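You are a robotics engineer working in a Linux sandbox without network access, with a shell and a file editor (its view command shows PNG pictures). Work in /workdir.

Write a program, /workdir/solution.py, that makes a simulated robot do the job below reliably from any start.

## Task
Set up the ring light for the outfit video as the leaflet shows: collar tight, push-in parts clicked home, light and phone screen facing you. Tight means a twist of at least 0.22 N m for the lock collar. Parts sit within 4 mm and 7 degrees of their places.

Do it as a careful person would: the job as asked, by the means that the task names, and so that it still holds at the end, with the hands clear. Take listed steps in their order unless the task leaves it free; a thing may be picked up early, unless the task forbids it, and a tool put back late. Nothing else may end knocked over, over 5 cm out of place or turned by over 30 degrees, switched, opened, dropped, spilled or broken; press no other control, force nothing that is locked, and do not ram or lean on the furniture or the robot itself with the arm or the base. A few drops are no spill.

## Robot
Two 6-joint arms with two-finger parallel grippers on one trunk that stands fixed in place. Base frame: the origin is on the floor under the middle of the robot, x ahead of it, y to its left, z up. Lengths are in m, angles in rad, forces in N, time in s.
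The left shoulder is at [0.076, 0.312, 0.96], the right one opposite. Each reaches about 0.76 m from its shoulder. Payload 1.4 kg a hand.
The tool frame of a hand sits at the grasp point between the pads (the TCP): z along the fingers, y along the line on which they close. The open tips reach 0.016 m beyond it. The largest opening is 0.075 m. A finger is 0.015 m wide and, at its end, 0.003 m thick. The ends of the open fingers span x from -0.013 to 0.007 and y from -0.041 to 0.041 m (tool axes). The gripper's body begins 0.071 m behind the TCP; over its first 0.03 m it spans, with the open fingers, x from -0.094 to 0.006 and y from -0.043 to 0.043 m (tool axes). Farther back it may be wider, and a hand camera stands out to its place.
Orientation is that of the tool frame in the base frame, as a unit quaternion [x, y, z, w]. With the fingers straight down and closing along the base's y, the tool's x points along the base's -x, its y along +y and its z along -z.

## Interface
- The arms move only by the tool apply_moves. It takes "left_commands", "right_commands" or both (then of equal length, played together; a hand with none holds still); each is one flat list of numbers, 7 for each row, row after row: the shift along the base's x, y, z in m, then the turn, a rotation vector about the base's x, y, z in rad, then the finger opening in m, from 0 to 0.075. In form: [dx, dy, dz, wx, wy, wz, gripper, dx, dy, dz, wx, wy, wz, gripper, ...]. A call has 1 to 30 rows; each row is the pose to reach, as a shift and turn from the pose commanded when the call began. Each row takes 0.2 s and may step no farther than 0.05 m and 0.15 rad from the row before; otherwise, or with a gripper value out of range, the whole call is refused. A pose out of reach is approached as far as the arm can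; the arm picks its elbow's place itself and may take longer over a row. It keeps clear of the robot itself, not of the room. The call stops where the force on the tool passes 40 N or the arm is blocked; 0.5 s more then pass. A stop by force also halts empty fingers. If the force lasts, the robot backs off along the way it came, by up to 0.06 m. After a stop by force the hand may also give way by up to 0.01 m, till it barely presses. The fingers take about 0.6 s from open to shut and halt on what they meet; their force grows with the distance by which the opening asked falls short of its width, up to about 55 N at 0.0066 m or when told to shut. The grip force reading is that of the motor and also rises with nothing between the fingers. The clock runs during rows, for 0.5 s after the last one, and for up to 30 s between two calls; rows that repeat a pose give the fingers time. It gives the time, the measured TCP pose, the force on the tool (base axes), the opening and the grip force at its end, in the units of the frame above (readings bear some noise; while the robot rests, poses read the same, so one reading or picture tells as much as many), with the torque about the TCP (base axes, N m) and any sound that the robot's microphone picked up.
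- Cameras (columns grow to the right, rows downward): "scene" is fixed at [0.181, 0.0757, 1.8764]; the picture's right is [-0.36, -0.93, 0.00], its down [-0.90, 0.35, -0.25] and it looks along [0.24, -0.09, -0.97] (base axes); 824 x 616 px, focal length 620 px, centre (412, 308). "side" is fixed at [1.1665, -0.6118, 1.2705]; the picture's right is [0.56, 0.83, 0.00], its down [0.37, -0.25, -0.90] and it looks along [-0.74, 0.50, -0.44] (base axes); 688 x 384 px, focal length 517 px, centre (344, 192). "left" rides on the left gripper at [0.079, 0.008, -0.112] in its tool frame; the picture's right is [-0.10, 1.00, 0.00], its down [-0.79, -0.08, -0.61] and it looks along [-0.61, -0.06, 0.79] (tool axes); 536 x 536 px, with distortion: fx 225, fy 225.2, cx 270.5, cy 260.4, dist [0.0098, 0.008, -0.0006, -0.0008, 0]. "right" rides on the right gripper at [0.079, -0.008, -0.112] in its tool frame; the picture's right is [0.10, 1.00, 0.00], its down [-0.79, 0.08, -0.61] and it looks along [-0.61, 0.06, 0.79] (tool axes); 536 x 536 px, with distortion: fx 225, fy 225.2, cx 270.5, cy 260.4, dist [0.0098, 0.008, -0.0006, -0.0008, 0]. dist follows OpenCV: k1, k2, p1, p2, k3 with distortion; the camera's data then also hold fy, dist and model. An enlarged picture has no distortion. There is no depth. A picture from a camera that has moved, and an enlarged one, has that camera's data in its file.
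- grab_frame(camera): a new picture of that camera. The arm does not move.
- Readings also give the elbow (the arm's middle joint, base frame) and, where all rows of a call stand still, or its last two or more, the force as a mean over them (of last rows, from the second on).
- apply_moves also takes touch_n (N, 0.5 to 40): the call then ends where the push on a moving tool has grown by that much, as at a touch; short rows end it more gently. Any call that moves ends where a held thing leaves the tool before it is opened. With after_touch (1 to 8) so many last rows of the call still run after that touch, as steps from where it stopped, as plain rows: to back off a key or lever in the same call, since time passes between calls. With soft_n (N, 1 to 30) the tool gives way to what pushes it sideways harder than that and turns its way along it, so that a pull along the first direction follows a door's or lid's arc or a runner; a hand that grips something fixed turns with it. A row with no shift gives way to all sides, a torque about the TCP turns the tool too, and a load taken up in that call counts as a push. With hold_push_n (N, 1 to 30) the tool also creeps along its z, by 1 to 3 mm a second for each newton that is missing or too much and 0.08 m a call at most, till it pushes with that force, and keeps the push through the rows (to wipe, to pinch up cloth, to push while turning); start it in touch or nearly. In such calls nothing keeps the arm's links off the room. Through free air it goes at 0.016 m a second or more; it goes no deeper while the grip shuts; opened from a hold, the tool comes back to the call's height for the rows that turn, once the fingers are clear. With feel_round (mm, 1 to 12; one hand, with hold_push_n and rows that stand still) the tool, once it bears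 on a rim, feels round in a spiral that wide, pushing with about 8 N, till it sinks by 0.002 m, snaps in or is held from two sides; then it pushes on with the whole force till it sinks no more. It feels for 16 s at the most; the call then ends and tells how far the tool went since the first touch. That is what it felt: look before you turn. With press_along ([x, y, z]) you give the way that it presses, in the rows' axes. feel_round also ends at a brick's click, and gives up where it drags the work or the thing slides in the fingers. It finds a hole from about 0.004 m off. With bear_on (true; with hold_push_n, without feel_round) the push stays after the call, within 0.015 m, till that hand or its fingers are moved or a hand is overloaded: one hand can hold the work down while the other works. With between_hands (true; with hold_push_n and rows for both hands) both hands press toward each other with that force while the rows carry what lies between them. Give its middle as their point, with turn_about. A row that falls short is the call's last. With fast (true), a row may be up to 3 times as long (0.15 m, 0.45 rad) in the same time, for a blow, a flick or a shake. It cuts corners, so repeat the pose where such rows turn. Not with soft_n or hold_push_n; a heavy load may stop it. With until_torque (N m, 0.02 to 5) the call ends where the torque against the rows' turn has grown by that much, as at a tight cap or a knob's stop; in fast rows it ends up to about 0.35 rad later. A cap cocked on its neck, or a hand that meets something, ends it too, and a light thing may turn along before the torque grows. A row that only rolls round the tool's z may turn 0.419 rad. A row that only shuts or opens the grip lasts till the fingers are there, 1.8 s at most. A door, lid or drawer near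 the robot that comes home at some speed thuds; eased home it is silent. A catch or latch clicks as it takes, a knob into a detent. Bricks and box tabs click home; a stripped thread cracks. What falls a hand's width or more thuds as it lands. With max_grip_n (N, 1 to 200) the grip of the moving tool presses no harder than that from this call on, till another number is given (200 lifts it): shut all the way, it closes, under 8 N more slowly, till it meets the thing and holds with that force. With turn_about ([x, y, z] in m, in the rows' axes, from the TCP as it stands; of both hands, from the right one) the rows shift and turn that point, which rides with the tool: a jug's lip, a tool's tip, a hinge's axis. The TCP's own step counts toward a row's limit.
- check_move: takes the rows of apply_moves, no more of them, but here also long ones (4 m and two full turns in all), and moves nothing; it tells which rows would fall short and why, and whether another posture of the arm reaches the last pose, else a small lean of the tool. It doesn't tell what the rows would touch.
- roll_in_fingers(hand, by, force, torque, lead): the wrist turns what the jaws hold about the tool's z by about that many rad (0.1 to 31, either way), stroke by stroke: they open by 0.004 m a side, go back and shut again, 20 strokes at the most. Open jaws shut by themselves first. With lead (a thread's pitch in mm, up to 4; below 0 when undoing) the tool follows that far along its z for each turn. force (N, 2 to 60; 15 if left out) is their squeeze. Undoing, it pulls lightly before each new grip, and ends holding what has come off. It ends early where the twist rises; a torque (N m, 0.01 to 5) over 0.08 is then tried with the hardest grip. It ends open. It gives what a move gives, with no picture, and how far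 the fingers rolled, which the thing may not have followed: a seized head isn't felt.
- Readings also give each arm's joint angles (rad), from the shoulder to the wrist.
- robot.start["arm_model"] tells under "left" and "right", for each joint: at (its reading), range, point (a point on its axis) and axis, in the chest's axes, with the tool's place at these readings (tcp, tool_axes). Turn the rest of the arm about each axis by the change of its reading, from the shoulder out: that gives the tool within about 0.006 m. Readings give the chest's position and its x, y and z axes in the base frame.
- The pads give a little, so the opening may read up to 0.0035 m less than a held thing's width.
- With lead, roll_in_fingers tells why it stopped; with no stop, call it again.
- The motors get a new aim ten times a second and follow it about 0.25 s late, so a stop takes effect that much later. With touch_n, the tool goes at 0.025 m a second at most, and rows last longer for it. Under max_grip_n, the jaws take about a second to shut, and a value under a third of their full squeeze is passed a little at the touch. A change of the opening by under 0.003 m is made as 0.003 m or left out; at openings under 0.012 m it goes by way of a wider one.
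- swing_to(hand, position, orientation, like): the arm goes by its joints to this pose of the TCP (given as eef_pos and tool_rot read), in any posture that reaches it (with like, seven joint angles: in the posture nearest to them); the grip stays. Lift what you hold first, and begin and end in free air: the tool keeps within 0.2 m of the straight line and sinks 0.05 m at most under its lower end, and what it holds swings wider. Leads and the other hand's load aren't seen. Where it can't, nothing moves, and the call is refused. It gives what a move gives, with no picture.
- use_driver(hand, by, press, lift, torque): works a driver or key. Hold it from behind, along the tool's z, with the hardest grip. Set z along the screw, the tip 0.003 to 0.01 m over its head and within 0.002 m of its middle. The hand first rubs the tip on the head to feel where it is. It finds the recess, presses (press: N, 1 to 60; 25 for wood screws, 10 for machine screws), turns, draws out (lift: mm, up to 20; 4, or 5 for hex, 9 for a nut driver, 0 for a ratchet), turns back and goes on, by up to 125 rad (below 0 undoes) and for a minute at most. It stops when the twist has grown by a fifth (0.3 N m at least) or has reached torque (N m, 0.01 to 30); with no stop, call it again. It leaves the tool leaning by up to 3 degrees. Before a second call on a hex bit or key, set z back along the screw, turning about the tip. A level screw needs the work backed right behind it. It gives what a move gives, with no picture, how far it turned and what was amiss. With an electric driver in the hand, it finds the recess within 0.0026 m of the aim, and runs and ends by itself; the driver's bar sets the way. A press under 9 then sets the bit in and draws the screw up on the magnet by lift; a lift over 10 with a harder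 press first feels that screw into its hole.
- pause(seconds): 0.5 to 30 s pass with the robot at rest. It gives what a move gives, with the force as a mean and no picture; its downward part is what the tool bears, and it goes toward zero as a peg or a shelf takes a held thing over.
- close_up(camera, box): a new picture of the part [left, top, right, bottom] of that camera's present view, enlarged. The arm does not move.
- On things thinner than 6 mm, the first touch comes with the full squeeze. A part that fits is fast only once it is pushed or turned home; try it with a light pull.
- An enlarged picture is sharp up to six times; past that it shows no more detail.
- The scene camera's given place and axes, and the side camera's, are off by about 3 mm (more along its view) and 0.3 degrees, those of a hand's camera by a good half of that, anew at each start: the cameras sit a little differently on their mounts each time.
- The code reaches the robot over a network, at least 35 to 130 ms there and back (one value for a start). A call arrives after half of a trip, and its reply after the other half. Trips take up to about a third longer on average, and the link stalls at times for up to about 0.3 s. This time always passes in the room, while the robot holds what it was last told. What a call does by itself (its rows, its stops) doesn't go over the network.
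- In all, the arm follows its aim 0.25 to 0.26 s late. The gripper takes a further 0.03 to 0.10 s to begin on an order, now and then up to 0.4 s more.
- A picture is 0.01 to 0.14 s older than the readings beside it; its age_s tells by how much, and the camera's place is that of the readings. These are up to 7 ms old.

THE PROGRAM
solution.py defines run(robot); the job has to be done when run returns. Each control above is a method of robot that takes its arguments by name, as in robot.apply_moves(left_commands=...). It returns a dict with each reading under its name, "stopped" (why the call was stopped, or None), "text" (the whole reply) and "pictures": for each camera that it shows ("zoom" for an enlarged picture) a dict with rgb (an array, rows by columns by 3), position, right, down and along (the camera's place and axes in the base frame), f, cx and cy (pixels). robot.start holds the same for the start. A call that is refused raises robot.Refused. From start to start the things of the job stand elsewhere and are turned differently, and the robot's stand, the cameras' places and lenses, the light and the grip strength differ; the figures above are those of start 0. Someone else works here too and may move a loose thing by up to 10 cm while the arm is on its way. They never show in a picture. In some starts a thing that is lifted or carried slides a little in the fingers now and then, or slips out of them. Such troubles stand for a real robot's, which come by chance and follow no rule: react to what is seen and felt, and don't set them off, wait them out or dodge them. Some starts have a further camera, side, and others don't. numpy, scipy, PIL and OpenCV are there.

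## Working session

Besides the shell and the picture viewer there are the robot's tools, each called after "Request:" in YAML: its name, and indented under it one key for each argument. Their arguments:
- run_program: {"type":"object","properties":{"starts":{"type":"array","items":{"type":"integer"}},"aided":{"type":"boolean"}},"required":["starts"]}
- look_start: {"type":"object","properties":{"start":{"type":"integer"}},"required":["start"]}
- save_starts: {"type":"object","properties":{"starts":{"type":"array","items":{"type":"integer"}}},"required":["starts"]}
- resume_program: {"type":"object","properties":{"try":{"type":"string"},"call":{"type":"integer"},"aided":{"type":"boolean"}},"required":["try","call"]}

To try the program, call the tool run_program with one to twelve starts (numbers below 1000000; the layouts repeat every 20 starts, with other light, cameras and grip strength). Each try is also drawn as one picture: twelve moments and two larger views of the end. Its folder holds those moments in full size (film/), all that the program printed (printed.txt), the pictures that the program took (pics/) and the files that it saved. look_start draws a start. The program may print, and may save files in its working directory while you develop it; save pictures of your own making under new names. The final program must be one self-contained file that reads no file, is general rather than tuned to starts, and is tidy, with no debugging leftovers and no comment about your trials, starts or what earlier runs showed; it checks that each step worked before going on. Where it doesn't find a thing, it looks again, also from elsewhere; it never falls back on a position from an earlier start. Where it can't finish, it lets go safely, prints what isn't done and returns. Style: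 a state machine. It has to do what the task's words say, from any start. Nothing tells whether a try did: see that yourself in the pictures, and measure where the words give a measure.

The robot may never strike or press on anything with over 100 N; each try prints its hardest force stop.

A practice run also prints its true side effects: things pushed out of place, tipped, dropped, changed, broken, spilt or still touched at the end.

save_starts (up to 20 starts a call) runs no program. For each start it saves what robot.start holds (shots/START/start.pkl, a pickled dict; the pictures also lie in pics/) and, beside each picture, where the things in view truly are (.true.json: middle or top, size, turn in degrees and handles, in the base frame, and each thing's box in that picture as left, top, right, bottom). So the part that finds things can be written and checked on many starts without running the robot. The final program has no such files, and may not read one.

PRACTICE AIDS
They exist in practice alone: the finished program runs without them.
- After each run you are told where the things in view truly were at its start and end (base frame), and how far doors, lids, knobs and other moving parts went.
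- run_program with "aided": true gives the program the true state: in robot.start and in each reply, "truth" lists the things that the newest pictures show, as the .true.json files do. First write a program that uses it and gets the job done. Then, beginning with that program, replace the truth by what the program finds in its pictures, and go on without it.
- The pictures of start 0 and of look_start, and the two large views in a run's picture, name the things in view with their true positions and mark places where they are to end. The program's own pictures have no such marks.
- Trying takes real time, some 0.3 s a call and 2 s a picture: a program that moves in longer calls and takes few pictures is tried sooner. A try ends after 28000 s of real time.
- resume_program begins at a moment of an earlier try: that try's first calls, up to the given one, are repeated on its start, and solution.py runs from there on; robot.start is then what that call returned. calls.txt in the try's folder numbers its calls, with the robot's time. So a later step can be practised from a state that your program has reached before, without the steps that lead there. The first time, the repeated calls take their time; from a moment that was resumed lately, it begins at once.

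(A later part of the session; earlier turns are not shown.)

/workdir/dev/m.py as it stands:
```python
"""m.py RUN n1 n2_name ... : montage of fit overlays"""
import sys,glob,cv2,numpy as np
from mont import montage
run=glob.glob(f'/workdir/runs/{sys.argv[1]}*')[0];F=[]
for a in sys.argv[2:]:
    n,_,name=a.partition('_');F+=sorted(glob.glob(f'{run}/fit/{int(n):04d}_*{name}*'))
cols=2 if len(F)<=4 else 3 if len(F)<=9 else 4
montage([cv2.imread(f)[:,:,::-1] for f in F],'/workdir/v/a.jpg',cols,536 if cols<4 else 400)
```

View /workdir/v/b.jpg

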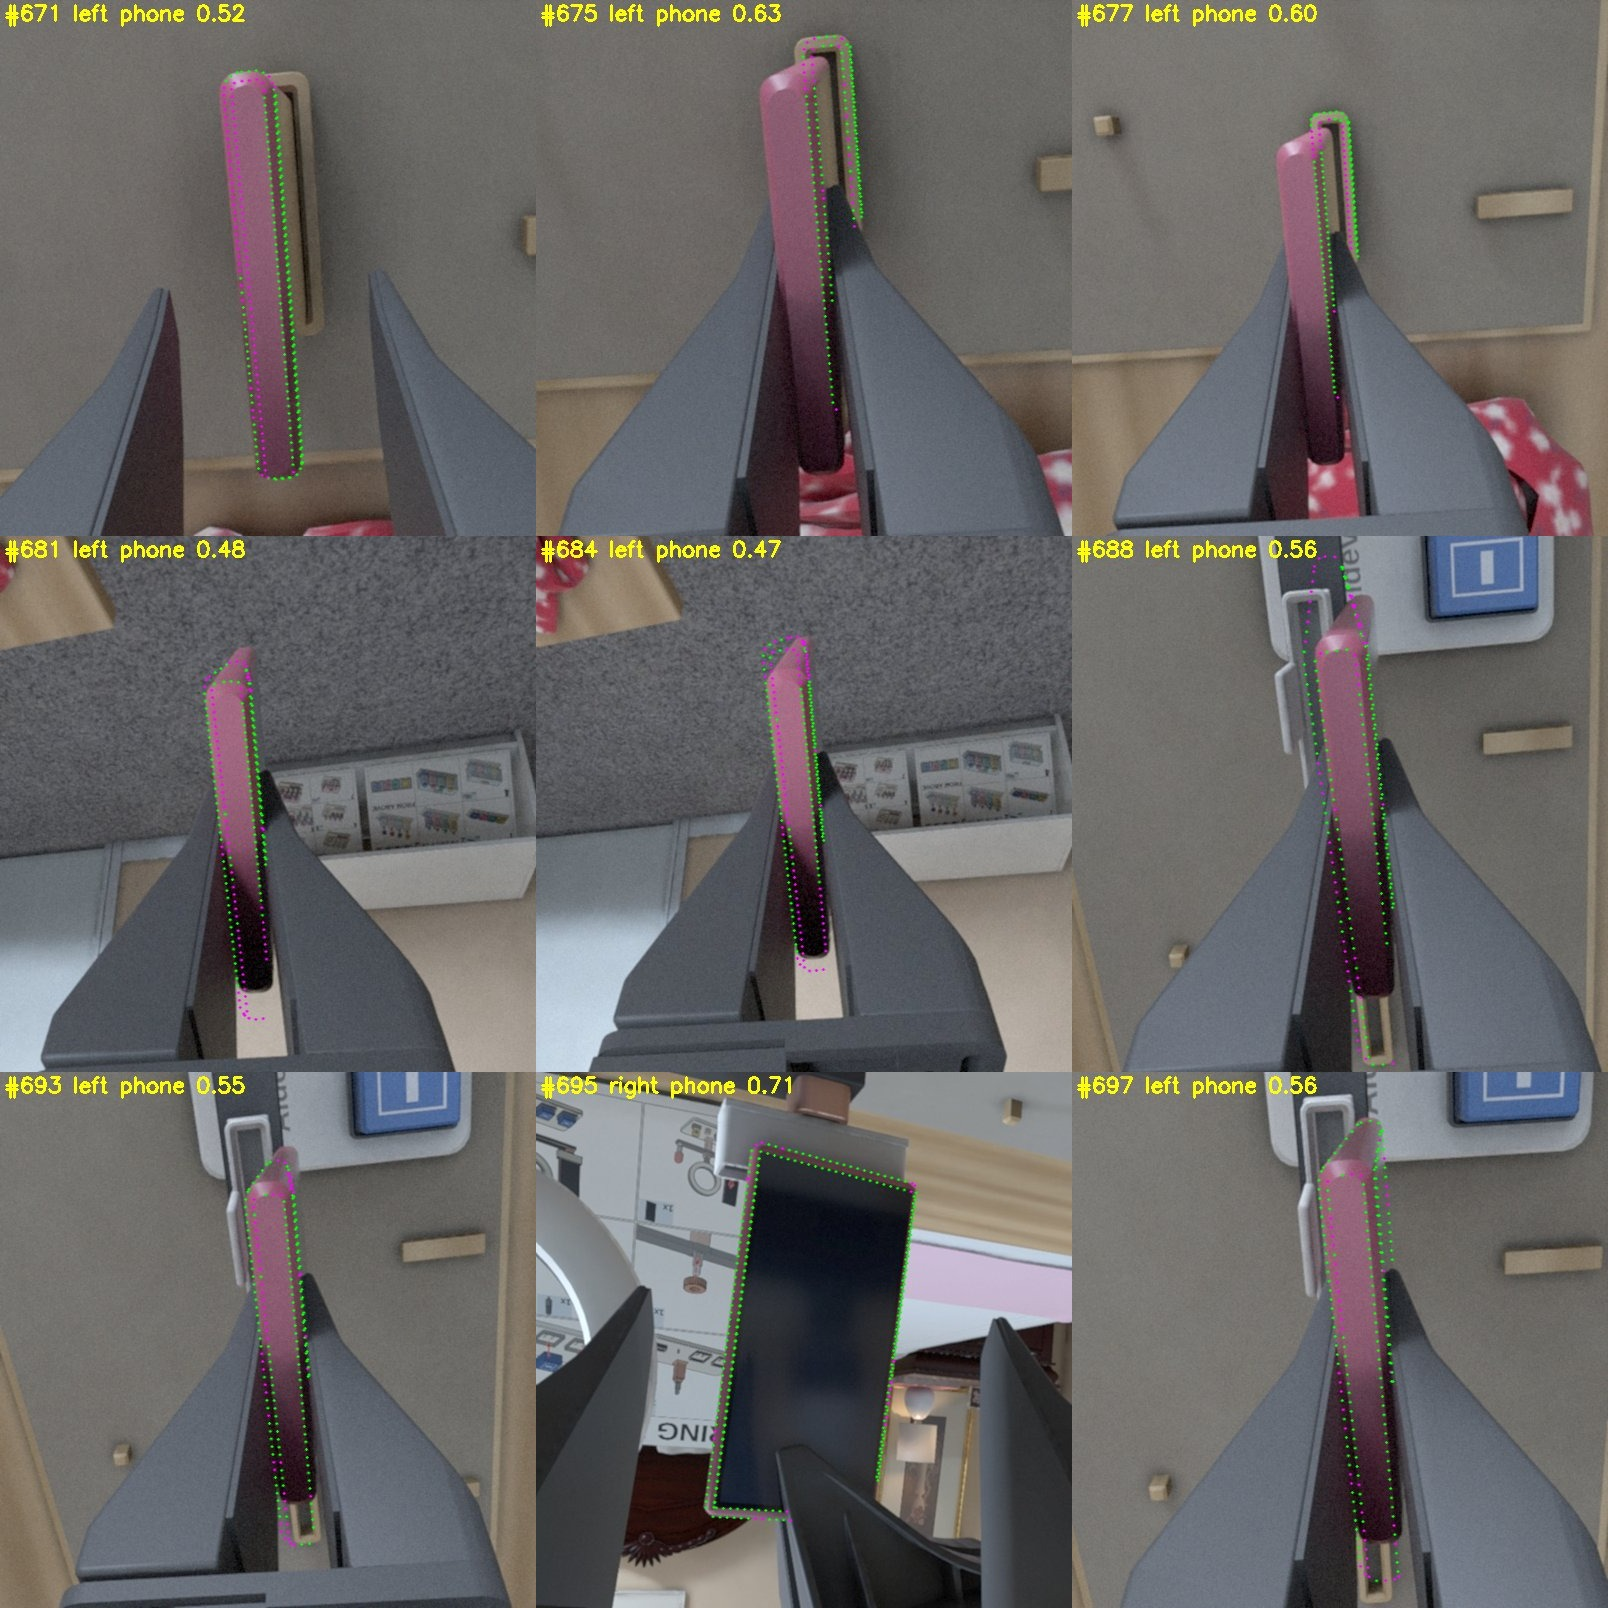

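View /workdir/v/a.jpg

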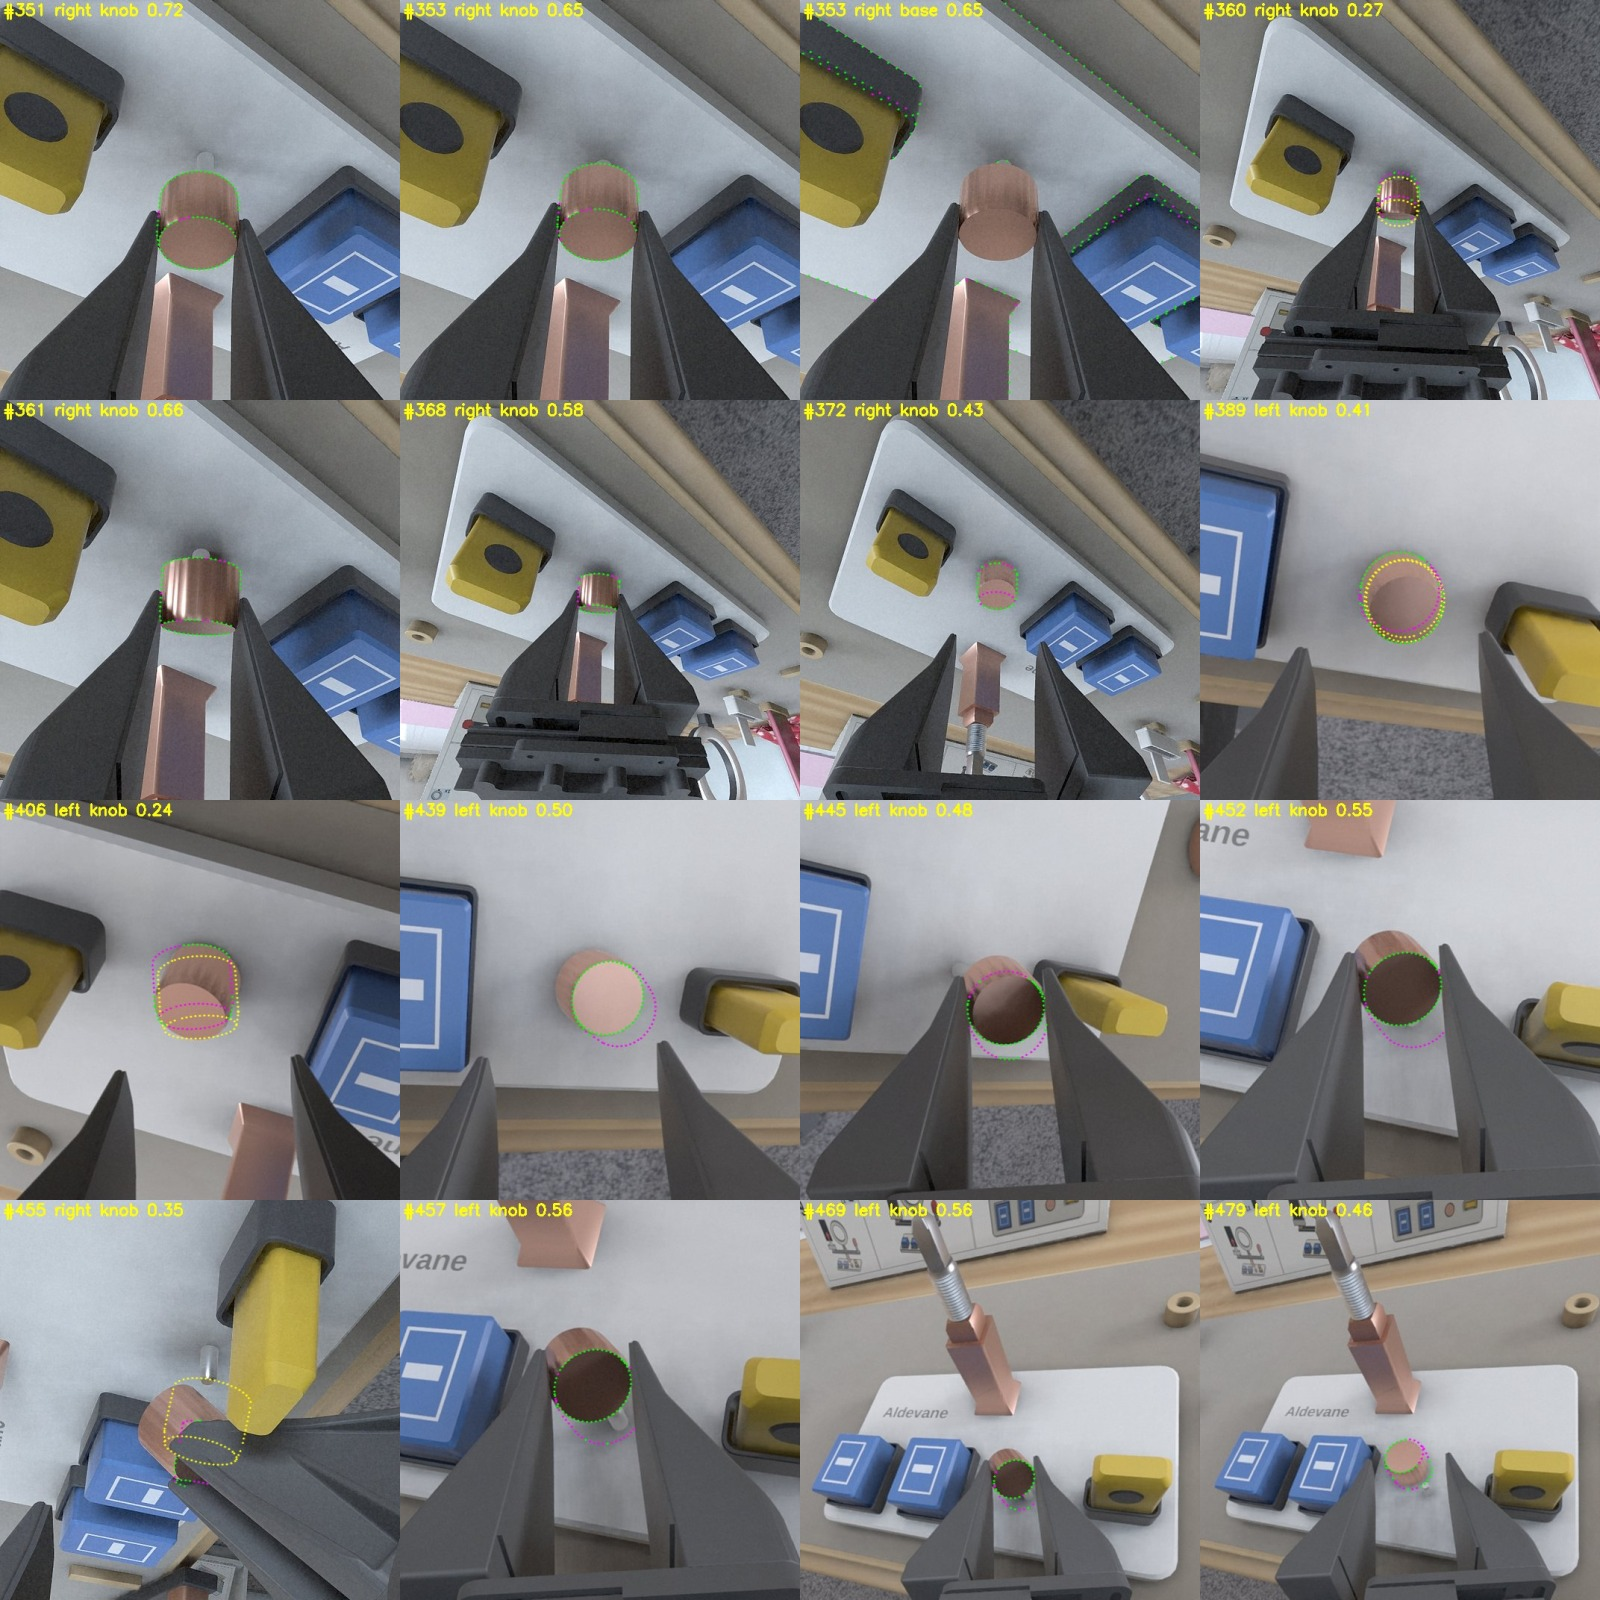

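```bash
cd /workdir; seg(){ awk -F'[# ]' -v a=$2 -v b=$3 '$2>=a && $2<=b' runs/046_start$1/log.txt | grep -v "settle \[" | cut -c1-150 | grep -v "guises\|settle settle\|scene "; }; echo 80; seg 80 622 636;  echo 86; seg 86 482 508; echo 83; seg 83 156 170; echo 82; seg 82 118 130; echo 87; seg 87 62 72; echo; grep -h DOUBT runs/046*/log.txt | awk '{printf "%.1f ",$3}'; cd dev;  python m.py 046_start80 0631_ 0633_ 0636_ 0639_ 0642_ 0644_ 0645_ ; cp ../v/a.jpg ../v/b.jpg; ls ../runs/046_start91/snap | grep "^s075[0-6]"
```

```text
80
#622   move right 34 travel line_up at [ 467. -259.  950.] short [-4.4  1.  -7.4] 0.9deg F [ 4.  0. -1.] w35.0
#623   right microphone ok  q0.70 s1 n257 moved [ 1.9 -0.   0.8] 1.8deg cpu0.1
#623   right windshield ok  q0.72 s0 n184 moved [ 0.1 -0.1 -0. ] 0.5deg cpu0.0
#624   move right 7 line line_up at [ 467. -259.  925.] short [-0.  -0.7 -0.6] 0.5deg F [ 0. -0.  2.] w35.0
#625   right microphone ok  q0.65 s1 n242 moved [-0.   0.4 -0.2] 1.2deg cpu0.1
#625   right windshield ok  q0.73 s0 n271 moved [-0.1  0.  -0. ] 1.0deg cpu0.1
#625 DOUBT 1.0184886417979357
#626   move right 4 line line_up at [ 466. -258.  918.] short [ 0.9 -1.4  0.5] 0.5deg F [0. 0. 1.] w35.0
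#627   right microphone ok  q0.66 s1 n248 moved [-0.2 -0.4 -0.1] 0.9deg cpu0.1
#627   right windshield ok  q0.70 s0 n277 moved [-0.  0. -0.] 0.9deg cpu0.1
#629   move right 15 line insert at [ 473. -261.  893.] short [ -5.4   1.7 -11.3] 2.8deg F [-2.  1.  4.] w34.1
#631   move right 4 push insert at [ 475. -262.  890.] short [-1.9  0.8 -8.7] 1.8deg F [-8.  0. 13.] w33.9 push [-0. -0. -7.]
#633   right microphone ok  q0.64 s1 n196 moved [-1.5 -0.7 -0.5] 0.5deg cpu0.2
#633   right windshield ok  q0.44 s2 n144 moved [0.2 0.2 2. ] 0.7deg cpu0.2
#633 HEIGHT [  9.58  -2.39  14.45   7.81 -87.44 -26.47]
#634   move right 7 line insert at [ 461. -264.  899.] short [12.5  2.6 23.9] 5.2deg F [ 1.  0. -4.] w33.9
#635   move right 4 travel line_up at [ 479. -257.  962.] short [-11.   -2.5 -20.4] 4.8deg F [ 1.  0. -3.] w33.9
#636   right microphone ok  q0.56 s4 n180 moved [-6.2 -5.6 -3. ] 4.6deg cpu0.1
#636   right windshield ok  q0.65 s6 n206 moved [-1.1  0.3 -0.5] 16.5deg cpu0.1
86
#482   right microphone ok  q0.55 s3 n241 moved [ 3.5 -1.   0.3] 1.6deg cpu0.2
#483   move right 6 line grip at [ 657. -521.  747.] short [0.5 1.1 1.4] 0.6deg F [-9.  2.  2.] w48.0
#484   move right 2 settle grip at [ 656. -521.  743.] short [ 0.3 -0.8  4.7] 0.4deg F [ 2. -1.  0.] w48.0
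#485   move right 2 settle grip at [ 658. -521.  756.] short [-0.4  0.4 -9.6] 0.3deg F [-10.   2.   1.] w48.0
#486   move right 2 settle grip at [ 656. -520.  747.] short [ 2.4 -0.3  2.8] 1.1deg F [4. 0. 0.] w48.0
#488   move right 6 line take at [ 656. -520.  768.] short [ 1.7 -0.9  8.3] 0.4deg F [ 4.  0. -2.] w19.7
#489   right microphone BAD q0.42 s2 n180 moved [-4.4 -0.9 -2.7] 26.9deg cpu0.2
#490   right microphone BAD q0.32 s2 n197 moved [-3.6  1.1  2.8] 32.6deg cpu0.2
#490 SETBACK the microphone is not in the fingers in ['fetch', 'relay', 'take', 'check_hold']
#490 STATE recover microphone t 818.9 wall 1487
#492   move right 8 line get_clear at [ 656. -520.  821.] short [-0.8  0.2 -3.3] 0.3deg F [ 4. -0. -2.] w19.6
#493   right microphone BAD q0.29 s2 n192 moved [-3.9 -2.1  1.7] 29.8deg cpu0.2
#493 STATE survey microphone t 822.8 wall 1493
#494   move right 23 travel park at [ 124. -446. 1082.] short [ 0.2  3.5 -6.9] 1.4deg F [ 2. -1.  2.] w19.4
#498 STATE choose microphone t 828.4 wall 1506
#498 STATE carry_on microphone t 828.4 wall 1506
#498 PLAN microphone none w  cpu0.0
#498 PLAN microphone 0/16:r24>50 w 0.0194 cpu0.0
#499   move right 23 travel set_down at [ 385. -495.  772.] short [ 0.6 -1.4  5.9] 2.1deg F [ 0. -0.  2.] w19.4
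#500   right microphone BAD q0.32 s2 n206 moved [-4.7 -2.9  3.3] 27.6deg cpu0.3
#501   right microphone BAD q0.30 s1 n220 moved [-6.6 -2.6  3.9] 25.5deg cpu0.3
#502   move right 5 line set_down at [ 386. -493.  752.] short [ 1.1 -1.8  0.4] 0.2deg F [-1. -1.  2.] w19.4
#503   move right 6 line set_down at [ 388. -495.  743.] short [ 0.1  1.  -3.5] 0.7deg F [-3.  3.  8.] w19.4
#506   move right 8 line let_go at [ 360. -466.  781.] short [-2.   0.9 -1.7] 0.4deg F [ 1. -1. -2.] w37.4
#507   right microphone BAD q0.24 s2 n257 moved [-18.    3.5  -2.1] 25.4deg cpu0.3
#507 SETBACK the microphone did not stay where it was put in ['carry_on', 'put_away', 'set_down']
#507 STATE recover microphone t 843.3 wall 1528
83
#156   left base ok  q0.71 s1 n456 moved [-5.7  3.6 -0.1] 1.4deg cpu0.3
#156 SLIDE miss [ -2.06  15.62 165.95] tilt [-0.   -0.01  1.  ] z 0.7279634150090482 False
#157   move left 6 drag drag_along at [589. -95. 777.] short [13.4 24.   2.6] 4.8deg F [-8. -2.  4.] w27.4 push [ 0.  5. -0.]
#158   left base ok  q0.73 s2 n481 moved [-6.6 -0.6 -0.9] 2.2deg cpu0.3
#158 SLIDE miss [-5.72 12.06 85.76] tilt [-0.   -0.01  1.  ] z 0.7277122992343017 False
#159   move left 6 drag drag_along at [574. -86. 781.] short [-0.6 21.  -0.7] 6.3deg F [6. 4. 2.] w27.0 push [-8. -4.  0.]
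#160   left base ok  q0.73 s0 n478 moved [-0.8  0.5 -0.8] 1.7deg cpu0.3
#160 SLIDE miss [ -1.4    0.45 102.6 ] tilt [0. 0. 1.] z 0.7290887505545035 False
#161   move left 5 drag drag_along at [539. -91. 782.] short [-8.2  5.4 -1.6] 4.0deg F [8. 5. 3.] w26.6 push [-8. -4.  0.]
#162   left base ok  q0.73 s0 n485 moved [ 0.1 -0.5 -1.2] 1.2deg cpu0.3
#162 SLIDE miss [ 8.74 -6.51 41.4 ] tilt [-0.  0.  1.] z 0.7293341852436727 True
#165   move left 8 line let_go at [496. -89. 809.] short [-0.2  0.5  1.5] 0.2deg F [ 4. -6. -3.] w44.6
#166   left base ok  q0.71 s2 n555 moved [3.9 6.3 3. ] 1.4deg cpu0.3
#166 SETBACK the left arm finds no clear way in ['place_base', 'slide', 'park', 'travel', 'route']
#166 STATE recover battery t 246.6 wall 525
#168   move left 8 line get_clear at [449. -91. 831.] short [-1.9 -0.6  0.6] 0.3deg F [ 2. -1. -2.] w62.5
#169 STATE survey battery t 254.7 wall 533
#170   move left 25 travel park at [ 240.  448. 1112.] short [ 1.7 -0.7 -2.8] 0.4deg F [2. 1. 2.] w62.5
82
#118   right base ok  q0.70 s0 n564 moved [-0.3  1.3 -0.6] 0.2deg cpu0.2
#119   move right 5 line grip at [428. -60. 790.] short [4.2 1.3 3. ] 0.8deg F [-3. -2.  3.] w46.9
#120   right base ok  q0.67 s0 n483 moved [0.1 0.2 0.2] 0.1deg cpu0.3
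#121   move right 5 line grip at [441. -42. 780.] short [ 0.7 -0.2  0.4] 0.3deg F [-3. -2.  3.] w46.9
#123   move right 6 drag drag_along at [455. -26. 781.] short [ 3.3  1.8 -0.3] 2.1deg F [-6. -7.  3.] w30.3 push [2. 2. 0.]
#124   right base ok  q0.65 s3 n453 moved [-3.2 -2.2  1.3] 8.7deg cpu0.5
#124 SLIDE miss [  -3.27    5.67 -137.88] tilt [ 0. -0.  1.] z 0.7294116246164927 False
#125 SAYS ['stopped in row 4 (right hand): the force on the tool passed its limit at 40 N (the readings are from after the stop); the commanded pose i
#126   move right 6 drag drag_along at [467. -14. 781.] short [22.4  4.  -0.7] 15.6deg F [ 0. -0.  1.] w27.9 push [2. 1. 0.]
#127   right base ok  q0.66 s2 n448 moved [-7.2 -4.7 -0.5] 0.8deg cpu0.6
#130   move right 8 line let_go at [429. -35. 814.] short [-0.7 -1.7 -0.5] 0.4deg F [ 2.  1. -2.] w45.9
87
#62   move left 6 line grip at [489.  49. 780.] short [-0.   0.9 -0.3] 0.2deg F [-1. -0.  2.] w46.6
#64   move left 6 drag drag_along at [500.  75. 781.] short [ 2.8  5.2 -1. ] 1.1deg F [-3. -4. -1.] w30.6 push [4. 2. 0.]
#65   left base ok  q0.67 s0 n507 moved [ 1.8 -0.8 -0.1] 3.6deg cpu0.6
#65 SLIDE miss [ -5.63   1.58 -42.08] tilt [ 0.01 -0.01  1.  ] z 0.7293859561822157 False
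#66   move left 6 drag drag_along at [530.  82. 780.] short [10.1  5.4  0.3] 2.8deg F [-7. -1. -2.] w31.5 push [ 5. -0.  0.]
#67   left base ok  q0.69 s2 n483 moved [-1.   0.2  1.3] 8.4deg cpu0.3
#67 SLIDE miss [  -2.73    7.47 -141.33] tilt [ 0. -0.  1.] z 0.7287564154134486 False
#68 SAYS ['stopped in row 3 (left hand): the force on the tool passed its limit at 40 N (the readings are from after the stop); the commanded pose is 
#69   move left 5 drag drag_along at [540.  84. 780.] short [37.  -1.8 -0.1] 14.9deg F [ 1. -1. -0.] w30.8 push [ 4. -1.  0.]
#70   left base ok  q0.67 s0 n487 moved [-1.6  0.3  0.1] 0.6deg cpu0.5

0.7 0.7 0.7 1.1 1.1 1.0 1.1 1.0 1.3 1.0 1.1 0.9 1.6 9.5 0.7 0.7 0.7 1.2 1.0 0.7 1.1 1.0 1.3 2.0 2.7 1.0 0.7 0.6 0.9 1.1 0.7 1.0 0.9 1.2 1.3 2.5 4.6 0.8 0.7 0.9 1.1 1.2 1.1 0.9 1.2 0.9 2.5 1.0 0.8 0.8 1.1 1.1 0.9 1.3 0.9 1.6 2.1 2.2 1.0 0.8 0.7 1.0 1.1 1.2 1.1 1.0 1.2 2.0 2.1 9.0 5.2 0.7 0.6 1.0 1.1 1.3 1.1 1.2 1.0 0.9 1.2 2.1 2.5 9.8 0.7 0.8 1.0 1.1 1.5 1.1 0.9 1.0 1.2 2.4 10.1 0.8 1.2 0.7 0.7 1.1 1.1 0.8 1.1 0.9 1.1 1.2 1.0 1.8 2.3 2.1 2.0 0.7 0.7 1.1 1.1 0.8 1.0 1.0 1.1 1.5 2.0 5.3 0.7 0.7 1.1 1.1 0.8 1.0 1.0 1.3 2.0 2.0 5.0 0.8 0.8 0.7 1.1 1.5 1.2 0.9 1.8 2.2 2.0 1.0 s0751_base.pkl
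s0751_ring_light.pkl
s0754_base.pkl
s0754_ring_light.pkl
s0756_base.pkl
s0756_ring_light.pkl
```

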